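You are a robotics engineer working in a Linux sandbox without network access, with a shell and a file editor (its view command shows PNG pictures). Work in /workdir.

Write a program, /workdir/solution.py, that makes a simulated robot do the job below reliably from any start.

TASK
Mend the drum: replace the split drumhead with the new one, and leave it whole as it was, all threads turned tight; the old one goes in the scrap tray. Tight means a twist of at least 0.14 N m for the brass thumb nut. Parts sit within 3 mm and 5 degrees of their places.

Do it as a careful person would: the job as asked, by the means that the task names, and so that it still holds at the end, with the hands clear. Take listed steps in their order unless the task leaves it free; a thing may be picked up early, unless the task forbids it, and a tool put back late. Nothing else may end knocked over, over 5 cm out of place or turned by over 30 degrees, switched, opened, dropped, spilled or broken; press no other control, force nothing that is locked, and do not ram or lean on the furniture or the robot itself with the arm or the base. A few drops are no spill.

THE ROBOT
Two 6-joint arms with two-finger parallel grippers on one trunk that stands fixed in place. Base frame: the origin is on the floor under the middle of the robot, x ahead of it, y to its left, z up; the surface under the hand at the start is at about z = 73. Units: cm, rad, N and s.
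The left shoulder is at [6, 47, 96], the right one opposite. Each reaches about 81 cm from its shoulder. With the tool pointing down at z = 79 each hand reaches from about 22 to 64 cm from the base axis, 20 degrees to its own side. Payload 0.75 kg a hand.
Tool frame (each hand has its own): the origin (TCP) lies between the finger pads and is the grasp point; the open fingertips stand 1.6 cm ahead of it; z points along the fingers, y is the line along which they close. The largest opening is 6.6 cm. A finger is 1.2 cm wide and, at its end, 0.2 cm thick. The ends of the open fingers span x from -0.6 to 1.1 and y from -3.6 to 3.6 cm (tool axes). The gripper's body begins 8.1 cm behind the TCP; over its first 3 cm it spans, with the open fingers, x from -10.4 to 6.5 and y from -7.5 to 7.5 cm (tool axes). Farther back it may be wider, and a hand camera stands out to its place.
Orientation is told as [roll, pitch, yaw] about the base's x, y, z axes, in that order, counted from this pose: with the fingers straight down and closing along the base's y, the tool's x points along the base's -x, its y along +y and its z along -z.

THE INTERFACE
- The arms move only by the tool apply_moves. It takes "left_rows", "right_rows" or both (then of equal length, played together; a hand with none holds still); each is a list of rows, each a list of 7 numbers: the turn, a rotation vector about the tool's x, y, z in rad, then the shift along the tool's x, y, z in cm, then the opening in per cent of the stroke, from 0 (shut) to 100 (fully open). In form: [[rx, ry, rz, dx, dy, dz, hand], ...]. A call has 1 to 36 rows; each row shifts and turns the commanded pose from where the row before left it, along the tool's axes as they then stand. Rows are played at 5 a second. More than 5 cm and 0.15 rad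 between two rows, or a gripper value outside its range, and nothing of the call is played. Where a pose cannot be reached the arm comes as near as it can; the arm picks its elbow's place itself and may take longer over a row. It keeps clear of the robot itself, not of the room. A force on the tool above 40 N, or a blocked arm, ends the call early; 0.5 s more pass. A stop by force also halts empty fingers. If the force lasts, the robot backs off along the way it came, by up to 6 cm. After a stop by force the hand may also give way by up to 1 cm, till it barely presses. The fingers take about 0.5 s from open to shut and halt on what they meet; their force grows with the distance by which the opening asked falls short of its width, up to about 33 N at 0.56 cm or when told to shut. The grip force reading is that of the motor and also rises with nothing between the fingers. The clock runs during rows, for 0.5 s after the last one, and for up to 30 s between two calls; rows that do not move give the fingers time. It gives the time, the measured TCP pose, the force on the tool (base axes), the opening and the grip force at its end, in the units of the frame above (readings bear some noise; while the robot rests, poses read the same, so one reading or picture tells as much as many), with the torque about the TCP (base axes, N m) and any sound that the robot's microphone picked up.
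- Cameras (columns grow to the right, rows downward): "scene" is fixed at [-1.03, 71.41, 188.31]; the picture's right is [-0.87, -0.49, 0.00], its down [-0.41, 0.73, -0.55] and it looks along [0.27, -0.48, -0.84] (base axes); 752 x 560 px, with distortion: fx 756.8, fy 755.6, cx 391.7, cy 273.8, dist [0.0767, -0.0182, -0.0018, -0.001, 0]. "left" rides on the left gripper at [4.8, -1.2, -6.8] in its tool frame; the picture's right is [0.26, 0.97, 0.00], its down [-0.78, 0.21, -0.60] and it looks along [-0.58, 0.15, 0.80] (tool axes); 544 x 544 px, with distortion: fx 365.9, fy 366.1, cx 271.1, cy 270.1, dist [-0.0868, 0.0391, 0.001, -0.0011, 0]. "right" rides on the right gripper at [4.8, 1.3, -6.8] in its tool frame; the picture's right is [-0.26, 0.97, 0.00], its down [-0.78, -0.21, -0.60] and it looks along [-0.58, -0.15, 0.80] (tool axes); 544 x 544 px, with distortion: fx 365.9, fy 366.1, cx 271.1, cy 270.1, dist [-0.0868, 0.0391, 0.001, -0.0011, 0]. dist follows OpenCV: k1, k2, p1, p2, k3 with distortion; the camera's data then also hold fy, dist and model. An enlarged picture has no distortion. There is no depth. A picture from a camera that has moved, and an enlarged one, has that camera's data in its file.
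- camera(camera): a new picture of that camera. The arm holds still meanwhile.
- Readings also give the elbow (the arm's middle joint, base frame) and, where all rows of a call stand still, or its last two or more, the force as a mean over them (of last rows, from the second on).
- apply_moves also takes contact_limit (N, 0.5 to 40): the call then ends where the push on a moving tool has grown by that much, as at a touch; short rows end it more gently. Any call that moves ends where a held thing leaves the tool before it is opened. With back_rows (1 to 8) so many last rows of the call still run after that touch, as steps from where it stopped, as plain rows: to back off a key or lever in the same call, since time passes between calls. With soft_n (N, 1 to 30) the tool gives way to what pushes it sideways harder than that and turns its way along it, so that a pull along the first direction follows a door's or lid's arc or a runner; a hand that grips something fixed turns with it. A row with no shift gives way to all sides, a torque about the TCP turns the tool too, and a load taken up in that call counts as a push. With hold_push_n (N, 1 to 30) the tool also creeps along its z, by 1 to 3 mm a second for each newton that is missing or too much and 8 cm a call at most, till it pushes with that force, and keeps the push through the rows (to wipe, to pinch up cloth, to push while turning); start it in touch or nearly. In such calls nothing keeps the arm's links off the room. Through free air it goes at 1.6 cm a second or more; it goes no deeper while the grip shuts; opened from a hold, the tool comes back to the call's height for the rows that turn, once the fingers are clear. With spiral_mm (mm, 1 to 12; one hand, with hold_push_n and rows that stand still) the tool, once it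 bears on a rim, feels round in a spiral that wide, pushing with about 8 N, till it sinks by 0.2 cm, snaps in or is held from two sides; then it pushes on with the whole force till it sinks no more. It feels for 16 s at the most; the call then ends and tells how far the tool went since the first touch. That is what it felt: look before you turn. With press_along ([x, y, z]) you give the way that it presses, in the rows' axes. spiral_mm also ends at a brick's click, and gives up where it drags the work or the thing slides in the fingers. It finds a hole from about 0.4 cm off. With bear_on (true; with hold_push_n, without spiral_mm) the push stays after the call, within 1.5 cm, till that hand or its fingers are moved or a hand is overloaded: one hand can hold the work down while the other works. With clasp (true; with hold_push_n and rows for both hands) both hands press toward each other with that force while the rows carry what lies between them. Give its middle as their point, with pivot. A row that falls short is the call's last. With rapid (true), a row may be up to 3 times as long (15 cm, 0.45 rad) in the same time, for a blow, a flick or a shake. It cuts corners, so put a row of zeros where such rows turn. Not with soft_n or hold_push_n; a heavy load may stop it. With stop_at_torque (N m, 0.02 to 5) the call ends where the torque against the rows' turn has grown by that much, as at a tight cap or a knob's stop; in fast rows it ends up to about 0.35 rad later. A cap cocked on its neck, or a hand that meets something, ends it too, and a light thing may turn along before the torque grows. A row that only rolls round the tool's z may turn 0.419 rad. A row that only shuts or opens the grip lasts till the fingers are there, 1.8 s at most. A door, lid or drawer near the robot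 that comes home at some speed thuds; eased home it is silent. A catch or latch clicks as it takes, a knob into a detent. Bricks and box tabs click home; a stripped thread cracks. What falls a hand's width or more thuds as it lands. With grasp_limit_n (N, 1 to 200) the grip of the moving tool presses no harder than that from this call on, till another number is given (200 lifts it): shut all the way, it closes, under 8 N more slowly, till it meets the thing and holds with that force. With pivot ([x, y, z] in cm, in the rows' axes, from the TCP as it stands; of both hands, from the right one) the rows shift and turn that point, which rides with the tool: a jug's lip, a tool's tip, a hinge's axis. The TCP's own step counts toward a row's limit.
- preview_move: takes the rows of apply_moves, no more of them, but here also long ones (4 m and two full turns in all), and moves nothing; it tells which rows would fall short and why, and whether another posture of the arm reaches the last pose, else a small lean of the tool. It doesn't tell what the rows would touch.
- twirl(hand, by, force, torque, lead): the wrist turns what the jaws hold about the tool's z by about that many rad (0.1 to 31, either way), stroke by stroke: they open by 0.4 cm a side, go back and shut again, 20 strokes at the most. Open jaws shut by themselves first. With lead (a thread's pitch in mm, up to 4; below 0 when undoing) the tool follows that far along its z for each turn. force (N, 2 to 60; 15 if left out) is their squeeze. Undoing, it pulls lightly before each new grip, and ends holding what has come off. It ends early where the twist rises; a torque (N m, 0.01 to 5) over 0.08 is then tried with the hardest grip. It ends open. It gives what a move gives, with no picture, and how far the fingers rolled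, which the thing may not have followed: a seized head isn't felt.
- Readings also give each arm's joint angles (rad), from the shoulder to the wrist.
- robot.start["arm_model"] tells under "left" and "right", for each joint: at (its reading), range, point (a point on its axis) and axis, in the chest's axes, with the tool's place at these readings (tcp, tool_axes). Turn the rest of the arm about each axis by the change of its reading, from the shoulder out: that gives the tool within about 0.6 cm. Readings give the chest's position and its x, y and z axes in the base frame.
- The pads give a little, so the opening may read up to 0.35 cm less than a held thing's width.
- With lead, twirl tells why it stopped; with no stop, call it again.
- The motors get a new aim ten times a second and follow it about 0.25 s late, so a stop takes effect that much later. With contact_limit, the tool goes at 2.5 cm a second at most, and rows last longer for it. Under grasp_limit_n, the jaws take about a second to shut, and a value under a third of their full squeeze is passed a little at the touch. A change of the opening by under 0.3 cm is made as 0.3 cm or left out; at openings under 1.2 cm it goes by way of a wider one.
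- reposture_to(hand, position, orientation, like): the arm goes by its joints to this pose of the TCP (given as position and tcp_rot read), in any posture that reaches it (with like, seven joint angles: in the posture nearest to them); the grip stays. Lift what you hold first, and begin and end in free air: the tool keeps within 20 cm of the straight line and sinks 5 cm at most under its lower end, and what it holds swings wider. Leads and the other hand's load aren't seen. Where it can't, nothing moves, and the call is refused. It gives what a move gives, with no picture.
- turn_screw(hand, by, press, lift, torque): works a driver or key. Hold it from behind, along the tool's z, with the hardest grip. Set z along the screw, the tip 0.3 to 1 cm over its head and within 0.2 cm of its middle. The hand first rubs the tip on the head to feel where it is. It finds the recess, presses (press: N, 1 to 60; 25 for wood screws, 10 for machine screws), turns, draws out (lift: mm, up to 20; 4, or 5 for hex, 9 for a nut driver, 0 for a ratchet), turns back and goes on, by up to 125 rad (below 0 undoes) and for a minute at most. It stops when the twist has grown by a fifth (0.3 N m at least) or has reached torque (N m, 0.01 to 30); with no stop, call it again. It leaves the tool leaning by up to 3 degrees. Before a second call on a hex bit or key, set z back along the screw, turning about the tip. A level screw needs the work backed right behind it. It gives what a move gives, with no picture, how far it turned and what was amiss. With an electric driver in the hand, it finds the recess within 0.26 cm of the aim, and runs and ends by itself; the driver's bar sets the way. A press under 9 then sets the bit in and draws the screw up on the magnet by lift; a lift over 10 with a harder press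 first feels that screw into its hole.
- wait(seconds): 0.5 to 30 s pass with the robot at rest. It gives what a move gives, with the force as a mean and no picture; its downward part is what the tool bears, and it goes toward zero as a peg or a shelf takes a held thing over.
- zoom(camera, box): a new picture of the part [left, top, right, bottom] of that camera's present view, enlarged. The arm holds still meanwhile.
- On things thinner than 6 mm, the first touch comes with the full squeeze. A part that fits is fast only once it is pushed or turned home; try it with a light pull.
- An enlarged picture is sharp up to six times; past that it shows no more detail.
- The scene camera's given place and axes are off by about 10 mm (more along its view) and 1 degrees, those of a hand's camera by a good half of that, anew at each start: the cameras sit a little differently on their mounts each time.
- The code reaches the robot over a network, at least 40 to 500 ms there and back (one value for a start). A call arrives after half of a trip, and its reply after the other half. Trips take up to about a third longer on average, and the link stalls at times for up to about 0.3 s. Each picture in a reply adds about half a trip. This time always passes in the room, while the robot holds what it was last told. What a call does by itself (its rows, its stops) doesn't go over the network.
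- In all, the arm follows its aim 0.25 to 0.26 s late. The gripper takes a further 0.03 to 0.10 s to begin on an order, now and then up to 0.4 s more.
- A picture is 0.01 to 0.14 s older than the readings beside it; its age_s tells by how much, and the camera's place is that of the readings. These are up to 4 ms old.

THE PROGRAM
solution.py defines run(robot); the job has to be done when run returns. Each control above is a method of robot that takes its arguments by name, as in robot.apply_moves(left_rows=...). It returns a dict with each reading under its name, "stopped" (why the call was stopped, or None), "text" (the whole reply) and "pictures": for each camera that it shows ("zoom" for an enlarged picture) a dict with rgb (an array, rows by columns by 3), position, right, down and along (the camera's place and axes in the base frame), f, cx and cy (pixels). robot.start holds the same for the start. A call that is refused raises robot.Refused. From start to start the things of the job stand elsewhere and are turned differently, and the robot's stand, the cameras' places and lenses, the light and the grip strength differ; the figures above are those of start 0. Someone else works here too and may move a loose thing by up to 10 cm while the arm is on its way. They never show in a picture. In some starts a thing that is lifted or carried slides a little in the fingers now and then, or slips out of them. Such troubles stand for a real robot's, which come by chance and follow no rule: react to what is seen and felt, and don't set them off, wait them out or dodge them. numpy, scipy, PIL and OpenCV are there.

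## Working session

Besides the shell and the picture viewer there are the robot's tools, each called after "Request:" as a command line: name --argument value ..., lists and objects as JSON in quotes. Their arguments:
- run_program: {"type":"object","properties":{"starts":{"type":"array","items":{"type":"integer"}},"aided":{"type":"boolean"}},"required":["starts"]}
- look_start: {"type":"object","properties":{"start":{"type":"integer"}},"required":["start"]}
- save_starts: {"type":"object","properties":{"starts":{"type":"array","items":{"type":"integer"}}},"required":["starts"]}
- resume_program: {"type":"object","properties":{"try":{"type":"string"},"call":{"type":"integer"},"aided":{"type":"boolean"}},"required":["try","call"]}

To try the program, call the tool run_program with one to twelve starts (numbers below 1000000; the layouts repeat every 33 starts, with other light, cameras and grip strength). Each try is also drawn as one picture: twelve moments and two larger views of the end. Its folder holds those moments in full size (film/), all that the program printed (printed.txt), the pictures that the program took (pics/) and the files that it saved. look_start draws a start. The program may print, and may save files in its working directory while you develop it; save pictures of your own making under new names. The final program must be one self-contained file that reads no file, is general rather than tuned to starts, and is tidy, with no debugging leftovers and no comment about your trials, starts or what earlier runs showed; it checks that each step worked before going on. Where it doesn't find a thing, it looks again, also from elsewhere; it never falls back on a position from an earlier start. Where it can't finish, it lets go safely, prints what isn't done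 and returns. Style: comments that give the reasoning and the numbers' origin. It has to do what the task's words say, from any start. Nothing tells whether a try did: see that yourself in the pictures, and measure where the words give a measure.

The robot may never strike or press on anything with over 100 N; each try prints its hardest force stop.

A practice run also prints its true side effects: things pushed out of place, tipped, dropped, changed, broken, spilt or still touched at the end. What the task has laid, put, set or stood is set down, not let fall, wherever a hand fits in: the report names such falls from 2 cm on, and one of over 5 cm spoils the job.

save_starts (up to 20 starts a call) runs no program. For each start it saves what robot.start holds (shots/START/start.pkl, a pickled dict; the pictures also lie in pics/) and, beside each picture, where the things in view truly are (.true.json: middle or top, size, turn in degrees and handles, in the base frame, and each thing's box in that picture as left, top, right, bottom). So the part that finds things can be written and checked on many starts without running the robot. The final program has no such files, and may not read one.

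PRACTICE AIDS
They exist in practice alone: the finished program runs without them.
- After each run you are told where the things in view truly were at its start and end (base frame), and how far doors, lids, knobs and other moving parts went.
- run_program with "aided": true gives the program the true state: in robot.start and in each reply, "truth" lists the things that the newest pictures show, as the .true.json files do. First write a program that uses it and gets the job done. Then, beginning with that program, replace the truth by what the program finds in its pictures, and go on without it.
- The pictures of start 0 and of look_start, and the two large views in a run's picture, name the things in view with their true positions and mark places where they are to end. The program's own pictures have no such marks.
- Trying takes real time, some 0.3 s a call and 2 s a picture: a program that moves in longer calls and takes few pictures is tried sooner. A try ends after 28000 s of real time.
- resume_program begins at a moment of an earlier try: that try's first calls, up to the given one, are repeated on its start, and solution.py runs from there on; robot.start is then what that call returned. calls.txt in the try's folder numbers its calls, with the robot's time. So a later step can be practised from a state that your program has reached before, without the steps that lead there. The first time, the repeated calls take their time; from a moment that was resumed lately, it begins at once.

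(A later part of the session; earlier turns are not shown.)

```bash
cd /workdir && wc -l parts/* && cat parts/00_base.py parts/40_workshop.py
```

```text
   132 parts/00_base.py
   232 parts/10_vision.py
   162 parts/15_models.py
   108 parts/17_find.py
    72 parts/18_bench.py
   260 parts/20_arm.py
    66 parts/30_calib.py
   226 parts/40_workshop.py
   116 parts/50_shift.py
   280 parts/55_loose.py
   179 parts/60_nuts.py
   176 parts/70_hoop.py
   360 parts/75_heads.py
   191 parts/80_tighten.py
    66 parts/90_run.py
  2626 total
import math

import cv2
import numpy as np
from scipy.optimize import least_squares
from scipy.spatial.transform import Rotation

UP = np.array([0.0, 0.0, 1.0])
TOOL_DOWN = np.diag([-1.0, 1.0, -1.0])  # tool axes at roll = pitch = yaw = 0
STROKE = 6.6                            # largest opening, cm


def rot(v):
    """Rotation matrix of a rotation vector."""
    return cv2.Rodrigues(np.asarray(v, float))[0]


def rotvec(R):
    return Rotation.from_matrix(R).as_rotvec()


def pose(p=(0, 0, 0), R=None):
    T = np.eye(4)
    T[:3, 3] = p
    if R is not None:
        T[:3, :3] = R
    return T


def inv(T):
    return pose(-T[:3, :3].T @ T[:3, 3], T[:3, :3].T)


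def apply(T, P):
    return np.asarray(P, float) @ T[:3, :3].T + T[:3, 3]


def twist(x):
    """Small pose change from six numbers: shift, then rotation vector."""
    return pose(x[:3], rot(x[3:6]))


def untwist(T):
    return np.r_[T[:3, 3], rotvec(T[:3, :3])]


def shifted(T, d):
    return pose(T[:3, 3] + d, T[:3, :3])


def blend(A, B, t):
    """The pose a fraction t of the straight way from A to B."""
    turn = rotvec(A[:3, :3].T @ B[:3, :3])
    return pose(A[:3, 3] + t * (B[:3, 3] - A[:3, 3]), A[:3, :3] @ rot(t * turn))


def flat(x, y, z, yaw=0.0):
    return pose([x, y, z], rot(UP * yaw))


def levelled(T, z):
    return flat(T[0, 3], T[1, 3], z, bearing(T[:3, 0]))


def lean_of(T):
    """The angle between a pose's z axis and the vertical."""
    return math.acos(min(1.0, abs(T[2, 2])))


def downward(p, yaw):
    """Tool pose with the fingers straight down; the camera then looks toward yaw."""
    return pose(p, rot(UP * yaw) @ TOOL_DOWN)


def heading(a):
    return np.array([math.cos(a), math.sin(a), 0.0])


def bearing(v):
    return math.atan2(v[1], v[0])


def wrap(a, period=2 * math.pi):
    return (a + period / 2) % period - period / 2


def norm(v):
    return float(np.linalg.norm(v))


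def unit(v):
    return v / (np.linalg.norm(v, axis=-1, keepdims=True) + 1e-12)


class Chain:
    """Kinematics of one arm from the robot's own arm model."""

    JOINTS = [0, 1, 3, 4, 5, 6]  # the model's third joint is a dummy

    def __init__(self, model, chest):
        j = self.JOINTS
        self.rest = np.array(model["at"])[j]
        self.points = np.array(model["point"])[j] + chest
        self.axes = unit(np.array(model["axis"])[j])
        self.limits = np.array(model["range"])[j]
        self.tool = pose(np.array(model["tcp"]) + chest,
                         Rotation.from_matrix(np.array(model["tool_axes"]).T).as_matrix())
        self.shoulder = self.points[1]

    def forward(self, q):
        """Tool pose and Jacobian (base axes) at joint angles q."""
        R, t = np.eye(3), np.zeros(3)
        axes, points = np.empty((6, 3)), np.empty((6, 3))
        for i in range(6):
            axes[i], points[i] = R @ self.axes[i], R @ self.points[i] + t
            R = R @ rot(self.axes[i] * (q[i] - self.rest[i]))
            t = points[i] - R @ self.points[i]
        T = pose(t, R) @ self.tool
        return T, np.vstack([np.cross(axes, T[:3, 3] - points).T, axes.T])

    def inverse(self, T, q):
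        """Joint angles near q for the tool pose T, or None."""
        q = np.array(q, float)
        for _ in range(40):
            now, J = self.forward(q)
            e = np.r_[T[:3, 3] - now[:3, 3], 20 * rotvec(T[:3, :3] @ now[:3, :3].T)]
            if norm(e) < 2e-3:
                return q
            J[3:] *= 20
            d = np.linalg.solve(J.T @ J + 1e-2 * np.eye(6), J.T @ e)
            q += d * min(1.0, 0.4 / np.abs(d).max())
        return None


# ---------------------------------------------------------------- seeing and getting about

REACH = 56.0   # level distance from a shoulder at which the fingers can still work straight down
SEEN = 0.72    # share of its edges that a thing in view shows; other things give 0.5 at most
APART = 17.0   # between the two hands' axes; at 11 the robot's own guard steps in
MOVED = 13.0   # how far from its last place a loose thing is looked for


class Workshop:
    """Both arms, what is known of the table, and how far the drum is taken apart."""

    # Bearing toward the robot's middle, distance from the shoulder and lean of each survey view.
    SURVEY = [(1.1, 28, 0.05), (0.8, 40, 0.25), (0.0, 36, 0.25), (0.15, 22, -0.1)]
    # Distance, lean, yaw and roll of the calibration views: they turn each wrist joint both ways.
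    CALIBRATION = [(32, 0.1, 0, 0), (27, 0, -0.8, 0), (27, 0, 0.8, 0),
                   (24, 0.5, 0, 0), (26, 0.1, 0, 0.3), (26, 0.1, 0, -0.3)]
    # Distance and lean of the views from which one hand watches the other at work, the best first.
    LOOKOUTS = [(27, 0.1), (27, 0.25), (31, 0.25), (31, 0.4), (36, 0.4), (36, 0.55), (42, 0.55), (48, 0.6)]

    def __init__(self, robot):
        self.arms = [Arm(robot, side, robot.start) for side in ("left", "right")]
        self.nuts = {k: 0.0 for k in range(6)}  # those on their studs, and how high above the ear
        self.hoop_on = self.head_on = True
        self.bench = None
        self.amiss = []  # what has gone wrong without stopping the job

    @property
    def drum_shape(self):
        return drum_shape(self.nuts, self.hoop_on, self.head_on)

    def other(self, arm):
        return self.arms[1 - self.arms.index(arm)]

    @staticmethod
    def home(arm):
        return arm.posture(downward([24, arm.sign * 42, 108], 0))

    def survey(self):
        """Calibrate both arms on the drum, then map the table with the same pictures."""
        for arm in self.arms:
            arm.swing(self.home(arm))
        for height in (112, 118):
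            shots = []
            for arm in self.arms:
                for inward, distance, lean in self.SURVEY:
                    yaw = -arm.sign * inward
                    place = arm.chain.shoulder * [1, 1, 0] + heading(yaw) * distance + UP * height
                    arm.swing(arm.posture(pose(place, rot(UP * yaw) @ rot([0, -lean, 0]) @ TOOL_DOWN)))
                    shots.append((arm, arm.picture()))
            drum = self.best_of(shots, self.drum_shape, TABLE, tilt=0.06, rise=2)
            drum = None if drum is None else self.calibrate(drum, shots)
            if drum is None:
                continue
            self.drum = Thing(drum, EAR_END, EAR_TOP + NUT_H + 0.7)
            head = self.best_of(shots, HEAD, TABLE - 0.5, others=[self.drum])  # its rest is lower than the shell
            tray = self.best_of(shots, TRAY, TABLE, others=[self.drum])
            if head is not None and tray is not None:
                self.new_head, self.tray = Thing(head, RING_R, SKIN - 0.5), Thing(tray, TRAY_HALF, TRAY_TOP, True)
                self.drum_home = Thing(drum, EAR_END, 0.0)
                self.bench = Bench(bare_table([s for _, s in shots]), [self.drum, self.new_head, self.tray])
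                LOG('bench', drum[:2, 3], head[:2, 3], tray[:2, 3], self.bench.near, self.bench.right, self.bench.left)  #dbg
                return
        raise Trouble("the drum, the new head and the tray were not all found")

    def best_of(self, shots, shape, z, **options):
        """The level pose from the nearest of the shots that show the shape well, or None."""
        found = []
        for arm, shot in shots:
            self.place_shot(arm, shot)
            fit = find(shot, shape, flat(45, 0, z), 100, **options)
            if fit.share > 0.8:
                found.append((norm(fit.T[:3, 3] - shot.T[:3, 3]) - 100 * fit.share, len(found), fit.T))
        return levelled(min(found)[2], z) if found else None

    @staticmethod
    def place_shot(arm, shot):
        """Give a shot taken with open fingers the pose that the newest calibration tells."""
        T = arm.chain.forward(shot.q + arm.offset)[0]
        shot.T, shot.hidden[:] = T @ arm.mount, 0
        for hull in finger_hulls(STROKE):
            shot.hide(apply(T, hull))

    def calibrate(self, drum, shots):
        """Returns the drum's pose, or None. The views are taken anew if they disagree, as they do
        where the drum is moved meanwhile."""
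        for _ in range(3):
            calibration = Calibration(self.arms, drum)
            for arm in self.arms:
                for i, (distance, lean, yaw, roll) in enumerate(self.CALIBRATION):
                    postures = (arm.posture(arm.viewing(drum[:3, 3] + UP * 6, distance, lean + more, yaw, roll))
                                for more in (0, 0.15, 0.3, 0.45, 0.6))
                    q = next((q for q in postures if q is not None), None)
                    if q is None:
                        continue
                    arm.swing(q)
                    shot = arm.picture()
                    if i < 3 and calibration.add_fingers(arm, shot):
                        calibration.solve()
                    self.place_shot(arm, shot)
                    shots.append((arm, shot))
                    fit = find(shot, self.drum_shape, drum, MOVED, tilt=0.06, rise=2)
                    if fit.share > SEEN:
                        fit = fit_edges([shot], self.drum_shape, fit.T, [2, 2, 2, 0.06, 0.06, 0.1], (6, 4))
                        calibration.add_drum(arm, shot, fit)
                        drum = calibration.solve()
                    LOG('cal', arm.side, i, round(fit.share, 2), fit.count, untwist(inv(drum) @ fit.T))  #dbg
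                arm.swing(self.home(arm))
            LOG('cal', calibration.x, (calibration.residuals(calibration.x) ** 2).sum())  #dbg
            if calibration.sound():
                return drum
        return None

    def clearance(self, arm, T, besides=()):
        fingers = [[0, side * (arm.opening * STROKE / 200 + 0.3), TIP] for side in (1, -1)]
        return self.bench.clearance(apply(T, np.vstack([GRIPPER, fingers, arm.load])), besides)

    def go(self, arm, q, width=None, pace=1.0, company=False):
        """Swing to q through free air, by a higher way where the direct one passes too close.
        The other arm makes way first, unless its company is wanted."""
        other = self.other(arm)
        if not company and np.abs(other.q - self.home(other)).max() > 0.2:
            self.go(other, self.home(other), company=True)
        A, B = (arm.chain.forward(x + arm.offset)[0] for x in (arm.q, q))
        margin = min(2.0, self.clearance(arm, A) - 0.2, self.clearance(arm, B) - 0.2)
        for rise, inward in ((0, 0), (3, 0), (6, 0), (3, 8), (6, 8), (10, 0), (10, 12), (16, 12)):
            stops = [self.raised(arm, arm.q, rise), self.raised(arm, q, rise), q] if rise else [q]
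            if inward:
                stops.insert(1, self.raised(arm, (arm.q + q) / 2, rise, inward))
            way = [a + (b - a) * t for a, b in zip([arm.q] + stops, stops) for t in np.linspace(0.05, 1, 20)]
            if all(self.clearance(arm, arm.chain.forward(x + arm.offset)[0]) > margin for x in way):
                break
        else:
            stops = [self.raised(arm, arm.q, 10), self.home(arm), self.raised(arm, q, 10), q]
        LOG('go', arm.side, B[:3, 3], 'rise', rise, len(stops), round(margin, 1))  #dbg
        return arm.swing(*stops, width=width, pace=pace)

    @staticmethod
    def raised(arm, q, rise, inward=0.0):
        """The posture that much higher and nearer; drawn in more where it would be out of reach."""
        T = arm.chain.forward(q + arm.offset)[0]
        for more in (0.0, 0.3, 0.6, 1.0):
            higher = arm.solve(shifted(T, rise * UP - (inward + more * rise) * heading(arm.toward(T[:3, 3]))), q)
            if higher is not None:
                return higher
        return q

    def view(self, arm, target, distance, yaw=0.0, **options):
        """Take the hand to where it sees the target; returns the picture, or None."""
        for lean in (0, 0.15, -0.15, 0.3, -0.3, 0.45, 0.6, 0.75):
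            T = arm.viewing(target, distance, lean, yaw)
            q = arm.posture(T) if self.clearance(arm, T) > 3 else None
            if q is not None:
                self.go(arm, q, None if len(arm.load) else STROKE, **options)
                return arm.look()
        return None

    def locate(self, thing, shape, name, arm=None, **looseness):
        """Bring a thing's pose up to date, from farther and farther off until it is seen. Returns
        the pose as fitted, with its tilt and height, and the picture."""
        arm = arm or min(self.arms, key=lambda a: a.distance(thing.at))
        others = [t for t in self.bench.things if t.half > REST_R and t.gap(thing.at) > 0]
        for looker, distance, yaw in ((arm, 27, 0), (arm, 38, 0.5), (self.other(arm), 38, 0), (arm, 42, -0.5)):
            within = MOVED if distance < 30 else 2 * MOVED
            shot = self.view(looker, thing.at + UP * shape.height, distance, yaw)
            if shot is None:
                continue
            fit = match([shot], shape, thing.T, **looseness)
            if fit.share < SEEN + 0.13:
                fit = max(fit, find(shot, shape, thing.T, within, others, **looseness), key=lambda f: f.share)
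            keep(shot, name, (shape, fit.T)); LOG('locate', name, round(fit.share, 2), fit.count, untwist(inv(thing.T) @ fit.T))  #dbg
            if fit.share > SEEN:
                thing.T = levelled(fit.T, thing.at[2])
                return fit.T, shot
        raise Trouble(f"the {name} is not to be seen")

    def close_look(self, shot, thing, shape, pivot=ORIGIN, swing=0.0, step=0.1, tilt=0.005, rise=0.12, enough=0.62):
        """Fit a thing in a picture from close by, where reflections take more of its edges; returns
        its pose as this camera tells it, or None."""
        fit = match_turned(shot, shape, thing.T, pivot, swing, tilt=tilt, rise=rise, step=step)
        keep(shot, 'close', (shape, fit.T)); LOG('close', round(fit.share, 2), fit.count, untwist(inv(thing.T) @ fit.T))  #dbg
        if fit.share < enough or fit.count < 30:
            return None
        thing.T = levelled(fit.T, thing.at[2])
        return fit.T

    def lookout(self, arm, poses):
        """The other arm's posture for seeing the drum, well apart from this hand at these poses, or None."""
        eye, target = self.other(arm), self.drum.at + UP * 6
        shaft = np.outer(np.linspace(-24, TIP, 9), UP)
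        busy = np.vstack([apply(T, shaft) for T in poses])
        for distance, lean in self.LOOKOUTS:
            T = eye.viewing(target, distance, lean)
            apart = np.linalg.norm(apply(T, shaft)[:, None] - busy, axis=-1).min()
            q = eye.posture(T) if apart > APART and self.clearance(eye, T) > 3 else None
            if q is not None:
                return q
        return None

    def watch(self, arm, poses):
        """Take the other hand to its lookout. Whatever it measures near the drum shares its errors
        with its own fit of the drum."""
        q = self.lookout(arm, poses)
        if q is None:
            raise Trouble("the drum cannot be watched by the free hand")
        self.go(self.other(arm), q, STROKE, company=True)

    def watched(self, arm):
        """The other hand's picture, with this hand marked as covering the view."""
        shot = self.other(arm).look()
        arm.picture()  # its pose at about the same moment
        for hull in (*finger_hulls(arm.width), GRIPPER):
            shot.hide(apply(arm.T, hull), 8)
        return shot

    def free_spots(self, arm, near, room, edge, handle=0.0, from_drum=0.0):
        """Places on the table with so much room, the nearest to `near` first. The arm reaches a
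        point that lies `handle` short of each."""
        bench, distance = self.bench, arm.distance(GRID) - handle
        drum = np.minimum(self.drum.gap(GRID), self.drum_home.gap(GRID))
        free = ((bench.room(GRID) > room) & (drum > max(room, from_drum)) & (bench.from_edge(GRID) > edge)
                & (bench.from_clutter(GRID) > max(room + 2, 11)) & (distance > 26) & (distance < REACH - 3))
        spots = GRID[::2, ::2][free[::2, ::2]]
        order = np.argsort(np.linalg.norm(spots - near[:2], axis=1))
        return np.c_[spots[order], np.full(len(order), TABLE)]
```

```bash
cd /workdir && cat parts/60_nuts.py parts/80_tighten.py parts/90_run.py
```

```text
# ---------------------------------------------------------------- taking the nuts off

PITCH = 0.1      # cm a turn, measured
THREAD = 0.6     # a nut is free once it has risen about this far
OVER_EAR = 1.45  # fingertips over the ear while they turn a nut: about level with the hoop's rim


class Nuts(LooseNuts):

    def see_ear(self, k, shot, step=0.1, swing=0.17):
        """The pose of the ear's top at stud k as this hand's camera tells it, or None."""
        T = self.close_look(shot, self.drum, self.drum_shape, stud(k), swing, step)
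        return None if T is None else T @ pose(stud(k) + UP * EAR_TOP)

    def over_stud(self, arm, k, rolled):
        """Take the hand over stud k, check the drum with the camera facing it, and roll the wrist.
        Returns the ear's pose, or None where the stud is out of reach."""
        for _ in range(3):
            p = apply(self.drum.T, stud(k) + UP * (EAR_TOP + 5 + TIP))
            if arm.distance(p) > REACH + 1:
                return None
            facing = np.clip(wrap(arm.toward(p) - bearing(self.drum.at - p)), -ROLL, ROLL)
            self.go(arm, arm.posture(arm.upright(p, facing)), NUT_OPEN)
            ear = self.see_ear(k, arm.look())
            if ear is not None:
                arm.roll(rolled - arm.rolled)
                return ear
            self.locate(self.drum, self.drum_shape, "drum", arm)
        raise Trouble("a stud is not to be seen from close by")

    def turning_pose(self, arm, k, ear):
        """The pads taper, and at their tips they reach only 1 mm to the far side of the roll axis.
        So the lower the nut, the more it is taken toward the pads' middle; the drum then just
        rides along in a small circle."""
        aside = max(0.0, 0.22 - 0.36 * self.nuts[k])
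        return arm.plumb(ear[:3, 3] + UP * (OVER_EAR + TIP)) @ pose([-aside, 0, 0])

    def straddle(self, arm, k, rolled):
        """Bring the open fingers down about the nut on stud k; False where it is out of reach."""
        ear = self.over_stud(arm, k, rolled)
        if ear is None:
            return False
        G = self.turning_pose(arm, k, ear)
        arm.move(shifted(G, UP * 1.8), step=1.5)
        arm.settle(shifted(G, UP * 1.8), (0.25, 0.25, 0.5), tries=3)
        arm.move(G, step=0.6)
        return True

    def gauge_nut(self, arm, k):
        """From beside the nut, measure how high it stands on its stud. Returns the ear's pose, or
        None where the drum or the nut is not as expected."""
        shot = arm.look()
        ear = self.see_ear(k, shot, 0.06, 0.33)
        if ear is None:
            return None
        nut = search_edges([shot], NUT, ear @ pose(UP * self.nuts[k]), lattice(None, None, (0.5, 0.02)))
        fit = fit_edges([shot], NUT, nut, [0.01, 0.01, 0.3, 0.002, 0.002, 1e-4], (6, 4))
        LOG('   nut', k, round(fit.share, 2), fit.count, 'lift', round((inv(ear) @ fit.T)[2, 3], 3), 'in tool', (inv(arm.T) @ fit.T)[:3, 3], near_truth(arm.robot, 'nut', fit.T), brief(arm.robot, 'shell')[9:])  #dbg
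        if fit.share < 0.55:
            return None
        self.nuts[k] = (inv(ear) @ fit.T)[2, 3]
        return ear

    def pinch_nut(self, arm, k, ear, force):
        """With the open fingers about the nut: centre them on it and shut them."""
        arm.settle(self.turning_pose(arm, k, ear), (0.12, 0.25, 0.17))
        return self.close_on_nut(arm, ear[:3, 3] + UP * self.nuts[k], force)

    @staticmethod
    def wind_back(arm, rolled):
        arm.hand(NUT_OPEN)
        arm.roll(rolled - arm.rolled)

    def nut_is_fast(self, arm, k):
        """A light pull on the gripped nut: while its thread holds, the ear comes along, and the hand
        goes down again. A free nut stays lifted. None where the ear is not to be seen."""
        ear, low = self.see_ear(k, arm.look(), 0.06), arm.T
        if ear is None:
            return None
        ear = ear @ flat(0, 0, 0, k * math.pi / 3)
        for lift in (1.2, 2.0):  # the joints' friction may swallow 0.8 of it
            arm.move(shifted(low, UP * lift), step=0.25)
            shot = arm.look()
            shot.hide(nut_corners(arm.T @ pose(arm.nut, TOOL_DOWN)))
            step = (arm.T[:3, 3] - low[:3, 3]) @ ear[:3, :3]
            options = np.outer(np.arange(-0.3, 1.31, 0.04), np.r_[step, 0, 0, 0])
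            gap = step[2] + ear[2, 3] - search_edges([shot], EAR, ear, options)[2, 3]
            keep(shot, 'pull', (EAR, shifted(ear, UP * (step[2] - gap)))); LOG('pull', step, 'gap', round(gap, 2), arm.width, near_truth(arm.robot, 'nut', arm.T), brief(arm.robot, 'shell'))  #dbg
            if gap > 0.45 and holds_nut(arm):
                return False
            if step[2] > 0.7 and gap < 0.15:
                break
        arm.move(low, step=0.25)
        if arm.T[2, 3] > low[2, 3] + 0.15:
            arm.sink(arm.T[2, 3] - low[2, 3] + 0.2)
        LOG('back down', arm.T[2, 3] - low[2, 3])  #dbg
        return bool(arm.T[2, 3] < low[2, 3] + 0.3) if holds_nut(arm) else None

    def loosen(self, arm, k):
        """Break the gripped nut loose. Its twist is about what the drum's friction on the table
        holds, so the turn is a jerk, which adds the drum's inertia."""
        for _ in range(3):
            before = self.drum.T
            arm.roll(-0.4)
            if self.see_ear(k, arm.look(), swing=0.49) is None:
                return False
            LOG('   break', round(bearing((inv(before) @ self.drum.T)[:3, 0]), 3), brief(arm.robot, 'shell'))  #dbg
            if bearing((inv(before) @ self.drum.T)[:3, 0]) < 0.15:
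                return holds_nut(arm)
        return False

    def unscrew(self, arm, k):
        """With the open fingers about the nut: turn it off its stud and lift it."""
        for stroke in range(12):
            ear = self.gauge_nut(arm, k)
            tight = self.nuts[k] < (PITCH / 2 if stroke else 2 * PITCH)
            if ear is None or not self.pinch_nut(arm, k, ear, HARD if tight else RUN_FORCE):
                return False
            if tight and not self.loosen(arm, k):
                return False
            if arm.roll(-ROLL - arm.rolled) or not holds_nut(arm):
                return False
            self.nuts[k] += PITCH * ROLL / math.pi
            if self.nuts[k] > THREAD + PITCH / 2:
                fast = self.nut_is_fast(arm, k)
                if fast is None:
                    return False
                if not fast:
                    del self.nuts[k]
                    arm.rise(2, 0.5)
                    self.see_held_nut(arm, arm.picture())
                    return True
            self.wind_back(arm, ROLL)
        return False

    def leave_stud(self, arm, k):
        """Let go at stud k and look at the drum. It may have turned about that stud by more than
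        its own symmetry tells; returns by how much."""
        self.let_go(arm, NUT_OPEN)
        before = self.drum.T
        self.locate(self.drum, self.drum_shape, "drum")
        if norm(self.drum.at - before[:3, 3]) > 3:
            self.drum.T = min((self.drum.T @ flat(0, 0, 0, j * math.pi / 3) for j in range(6)),
                              key=lambda T: norm(apply(T, stud(k)) - apply(before, stud(k))))
        return bearing((inv(before) @ self.drum.T)[:3, 0])

    def give_up_on(self, arm, k):
        """After a failure at stud k: let go, and see whether its nut is still on it."""
        LOG('!! give up', k, arm.width)  #dbg
        self.leave_stud(arm, k)
        foot = apply(self.drum.T, stud(k) + UP * (EAR_TOP + self.nuts[k]))
        shot = self.view(arm, foot + UP * KNURL, 22) or self.view(self.other(arm), foot, 36)
        head = shot.covered(foot + NUT_PARTS[1])
        if not any((patch & head).sum() > 0.4 * head.sum() for patch in brass_patches(shot)):
            del self.nuts[k]
            self.retrieve(k, foot)

    def take_nuts_off(self):
        for _ in range(20):
            hands = {k: self.arms for k in self.nuts}
            if not self.in_reach(hands):
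                self.bring_in_reach(hands)
                continue
            k, arm = self.in_reach(hands)[0]
            LOG('#### nut', k, arm.side, arm.robot.t)  #dbg
            if not self.straddle(arm, k, ROLL):
                continue
            if not self.unscrew(arm, k):
                self.give_up_on(arm, k)
            elif holds_nut(arm):
                self.park_nut(arm, k)
            else:
                self.retrieve(k, arm.T[:3, 3])
            checkpoint(self, f'nut {k} off')  #dbg
            if not self.nuts:
                return
        raise Trouble("a nut does not come off")


# ---------------------------------------------------------------- the nuts, back on

TOUCH = 0.05       # a nut is first run down to this far over its ear
TIGHT = 0.14       # N m, from the task
WRIST_DRAG = 0.05  # what the wrist reads while it turns a free nut
STUD_FREE = STUD_TOP - EAR_TOP
# A nut finds its stud from 1 mm off; after a miss the aim moves by about that much (tool axes).
AIMS = np.array([(0, 0, 0), (0, 0, 0), (0.12, 0, 0), (-0.12, 0, 0), (0, 0.15, 0), (0, -0.15, 0)])


class Tightening(Heads):

    def bare_stud(self, arm, k):
        """Take the held nut over stud k, high enough for the camera to see the ear past it.
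        Returns the ear's pose about the stud, or None."""
        ear = self.drum.T @ flat(*stud(k)[:2], EAR_TOP, k * math.pi / 3)
        q = arm.posture(arm.upright(ear[:3, 3] + UP * (5.3 + TIP), -math.pi / 2) @ pose([-0.6, 0, 0]))
        if q is None:
            return None
        self.go(arm, q)
        shot = arm.picture()
        if not self.see_held_nut(arm, shot):
            return None
        fit = match([arm.masked(shot)], EAR, ear, tilt=0.002, rise=0.15, step=0.12)
        keep(shot, 'ear', (EAR, fit.T)); LOG('ear', round(fit.share, 2), fit.count, untwist(inv(ear) @ fit.T))  #dbg
        if fit.share < 0.65 or fit.count < 30:
            return None
        found = search_edges([shot], STUD_END, fit.T, lattice((0.2, 0.02), (0.2, 0.02)), blur=0.7)
        end = fit_edges([shot], STUD_END, found, [0.1, 0.1, 0.01, 0.002, 0.002, 1e-4], (2, 2))
        keep(shot, 'stud', (STUD_END, end.T)); LOG('stud', round(end.share, 2), end.count, untwist(inv(fit.T) @ end.T)[:3])  #dbg
        self.drum.T = shifted(self.drum.T, (fit.T - ear)[:3, 3] * [1, 1, 0])
        return (end if end.share > 0.6 else fit).T

    def on_stud(self, arm, k):
        """Whether the held nut has gone down on stud k, and not beside it. On the stud it may have
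        drawn the drum along, so the ear is looked for under the nut."""
        foot, before = apply(arm.T, arm.nut), self.drum.T
        self.drum.T = shifted(before, (foot - apply(before, stud(k))) * [1, 1, 0])
        ear = self.see_ear(k, arm.look())
        LOG('on?', None if ear is None else (foot - ear[:3, 3]), near_truth(arm.robot, 'nut', arm.T), brief(arm.robot, 'shell')[9:])  #dbg
        if ear is None:
            self.drum.T = before
            return False
        return norm((foot - ear[:3, 3])[:2]) < 0.45  # beside the stud it is 0.8 off at least

    def start_nut(self, arm, k, aside):
        """Set the held nut on stud k, aiming so far aside, and turn it till its thread catches; False
        where it did not go on. It is turned forward only: one that has just caught takes the drum
        along when it is turned back."""
        ear = self.bare_stud(arm, k)
        if ear is None:
            if holds_nut(arm):
                self.locate(self.drum, self.drum_shape, "drum", arm)
            return False

        def height():
            return apply(arm.T, arm.nut)[2] - ear[2, 3]

        top = arm.plumb(ear[:3, 3] + UP * STUD_FREE) @ pose(aside - arm.nut)
        onward = arm.sinking(arm.nut)[1]
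        arm.move(shifted(top, -onward * 1.3), step=1.0)
        arm.move(shifted(top, -onward * 0.6), step=0.3)
        arm.settle(shifted(top, -onward * 0.45), (0.06, 0.06, 0.2), point=arm.nut, onward=onward)
        arm.sink(height() - THREAD - 0.1)
        h1, o1 = height(), apply(inv(top), apply(arm.T, arm.nut))[:2] - arm.nut[:2]  #dbg
        if height() > STUD_FREE - 0.2:
            arm.feel_round()
        LOG('sunk', arm.side, aside[:2], o1, 'h', np.array([h1, height()]), arm.nut)  #dbg
        if not (THREAD - 0.3 < height() < STUD_FREE - 0.15 and holds_nut(arm) and self.on_stud(arm, k)):
            arm.rise(2.5, 0.4)
            return False
        arm.roll(ROLL - arm.rolled, pace=0.3)
        if holds_nut(arm):
            self.on_stud(arm, k)
        self.nuts[k], arm.load = THREAD, NOTHING
        self.wind_back(arm, -ROLL)
        return True

    def run_down(self, arm, k):
        """With the open fingers about the nut: turn it down till it all but touches the ear. Any
        farther, and a nut with none opposite it would lever the hoop up."""
        for _ in range(10):
            ear = self.gauge_nut(arm, k)
            if ear is not None and self.nuts[k] < TOUCH + 0.02:
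                return True
            if ear is None or not self.pinch_nut(arm, k, ear, RUN_FORCE):
                return False
            if self.nuts[k] > THREAD - 0.04:
                arm.sink(0.25)  # so that the thread catches
            before, wanted = arm.rolled, (self.nuts[k] - TOUCH) / PITCH * 2 * math.pi
            stopped = arm.roll(min(wanted, ROLL - before), stop_at_torque=0.07)
            LOG('run', round(self.nuts[k], 3), bool(stopped), round(arm.rolled - before, 2), arm.reply[arm.side + '_moment'][2], arm.width, near_truth(arm.robot, 'nut', arm.T), brief(arm.robot, 'shell', 'hoop'))  #dbg
            self.nuts[k] -= PITCH * (arm.rolled - before) / (2 * math.pi)
            if not holds_nut(arm):
                return False
            if self.nuts[k] < TOUCH + (PITCH if stopped else 0.02):
                return True
            self.wind_back(arm, -ROLL)
        return False

    def put_nut_on(self, arm, k):
        """Fetch stud k's nut and run it down; False where that has to be tried again."""
        if k in self.nuts:
            if not self.straddle(arm, k, -ROLL):
                return False
        elif not self.fetch_nut(arm, k):
            return False
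        elif not any(holds_nut(arm) and self.start_nut(arm, k, aside) for aside in AIMS):
            if holds_nut(arm):
                self.park_nut(arm, k)  # for a fresh grip
            else:
                self.nuts[k] = THREAD
                self.give_up_on(arm, k)
            return False
        if not self.run_down(arm, k):
            self.give_up_on(arm, k)
            return False
        self.let_go(arm, NUT_OPEN)
        return True

    def put_nuts_on(self):
        for _ in range(24):
            self.locate(self.drum, self.drum_shape, "drum")
            hands = {k: self.arms for k in self.nuts if self.nuts[k] > TOUCH + PITCH}
            hands.update({k: [a for a in self.arms if a.distance(nut.at) < REACH] for k, nut in self.parked.items()})
            if not hands:
                return
            if not self.in_reach(hands):
                self.bring_in_reach(hands)
                continue
            k, arm = self.in_reach(hands)[-1]  # the drum creeps, and the farthest may get out of reach
            LOG('#### nut on', k, arm.side, arm.robot.t)  #dbg
            self.put_nut_on(arm, k)
            checkpoint(self, f'nut {k} on')  #dbg
        raise Trouble("a nut does not go on")

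    @staticmethod
    def turn_home(arm):
        """Turn a seated nut on in short jerks, till the wrist has held the twist asked for three
        times. A stop on torque is no use here: the wrist overshoots, comes back and undoes the nut."""
        felt = 0
        for _ in range(7):
            if arm.roll(0.18) or not holds_nut(arm):
                return False
            felt += arm.reply[arm.side + "_moment"][2] > TIGHT + WRIST_DRAG
            LOG('  jerk', round(arm.rolled, 3), arm.reply[arm.side + "_moment"][2], arm.width, rel_yaw(arm))  #dbg
            if felt == 3:
                return True
        return False

    def tighten(self, arm, k):
        """Turn a nut to its seat with the light grip, then home with the hard one. It is also tight
        where the whole drum turns along on the table, which takes about 0.2 N m."""
        if not self.straddle(arm, k, -ROLL):
            return False
        seated = tight = False
        for _ in range(5):
            ear = self.gauge_nut(arm, k)
            if ear is None or not self.pinch_nut(arm, k, ear, HARD if seated else RUN_FORCE):
                break
            if self.nuts[k] < -0.25:
                raise Trouble("a nut finds nothing to bear on")
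            if seated:
                tight = self.turn_home(arm)
                break
            before = arm.rolled
            seated = bool(arm.roll(ROLL - before, pace=0.3, stop_at_torque=0.07))
            LOG('seat', seated, round(self.nuts[k], 3), round(arm.rolled - before, 2), arm.width, rel_yaw(arm))  #dbg
            self.nuts[k] -= PITCH * (arm.rolled - before) / (2 * math.pi)
            self.wind_back(arm, -ROLL)
        along = -self.leave_stud(arm, k)
        LOG('along', tight, round(along, 2))  #dbg
        return tight or (seated and along > 0.45)

    def tighten_nuts(self):
        self.locate(self.drum, self.drum_shape, "drum")
        slack = set(range(6))
        for _ in range(18):
            hands = {k: self.arms for k in slack}
            if not self.in_reach(hands):
                self.bring_in_reach(hands)
                continue
            k, arm = self.in_reach(hands)[-1]
            LOG('#### tighten', k, arm.side, arm.robot.t)  #dbg
            if self.tighten(arm, k):
                slack.remove(k)
            if not slack:
                return
        raise Trouble("a nut does not get tight")


# ---------------------------------------------------------------- the job

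class Job(Tightening):

    def put_drum_back(self):
        self.shift_drum(self.drum_home.T)

    def withdraw(self):
        for arm in self.arms:
            self.go(arm, self.home(arm), STROKE)

    def lay_load(self, arm):
        """Lower whatever the hand carries onto the nearest free spot, and let go of it."""
        load = apply(arm.T, arm.load)
        middle = load.mean(0)
        size = np.linalg.norm((load - middle)[:, :2], axis=1).max()
        for spot in self.free_spots(arm, middle, size + 3, size + 2, size)[::5]:
            G = shifted(arm.T, spot - [*middle[:2], load[:, 2].min()])
            G = shifted(G, UP * max(0.0, TABLE + 1 - apply(G, GRIPPER)[:, 2].min()))
            if self.way_down(arm, G) is not None:
                self.go(arm, self.way_down(arm, G), pace=0.6)
                arm.move(G, step=0.4)
                break
        self.let_go(arm, EDGE_OPEN)

    def stand_down(self):
        """After a step has failed: empty both hands and take them clear, as far as that goes."""
        if self.bench is None:
            return
        try:
            for arm in self.arms:
                if len(arm.load):
                    self.lay_load(arm)
                elif arm.T[2, 3] < TABLE + 12:
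                    self.let_go(arm, EDGE_OPEN)
            self.withdraw()
        except (Trouble, self.arms[0].robot.Refused) as trouble:
            print(f"The hands could not be taken clear: {trouble}.")


def run(robot):
    robot = Rec(robot)  #dbg
    job = Job(robot)
    steps = [("look over the table", job.survey),
             ("take the nuts off", job.take_nuts_off),
             ("make room for the hands", job.make_room),
             ("lift the hoop off", job.park_hoop),
             ("lay the split head in the scrap tray", job.scrap_old_head),
             ("seat the new head", job.seat_new_head),
             ("put the hoop back", job.fit_hoop),
             ("put the nuts back", job.put_nuts_on),
             ("tighten the nuts", job.tighten_nuts),
             ("put the drum back in its place", job.put_drum_back),
             ("clear the hands", job.withdraw)]
    for i, (name, step) in enumerate(steps):
        LOG('########', name, robot.t)  #dbg
        try:
            step()
        except (Trouble, robot.Refused) as trouble:
            print(f"Stopped: {trouble}. Not done: {'; '.join(name for name, _ in steps[i:])}.")
            job.stand_down()
            return
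        checkpoint(job, 'STEP ' + name)  #dbg
    print("; ".join(["The drum is mended"] + job.amiss) + ".")
```

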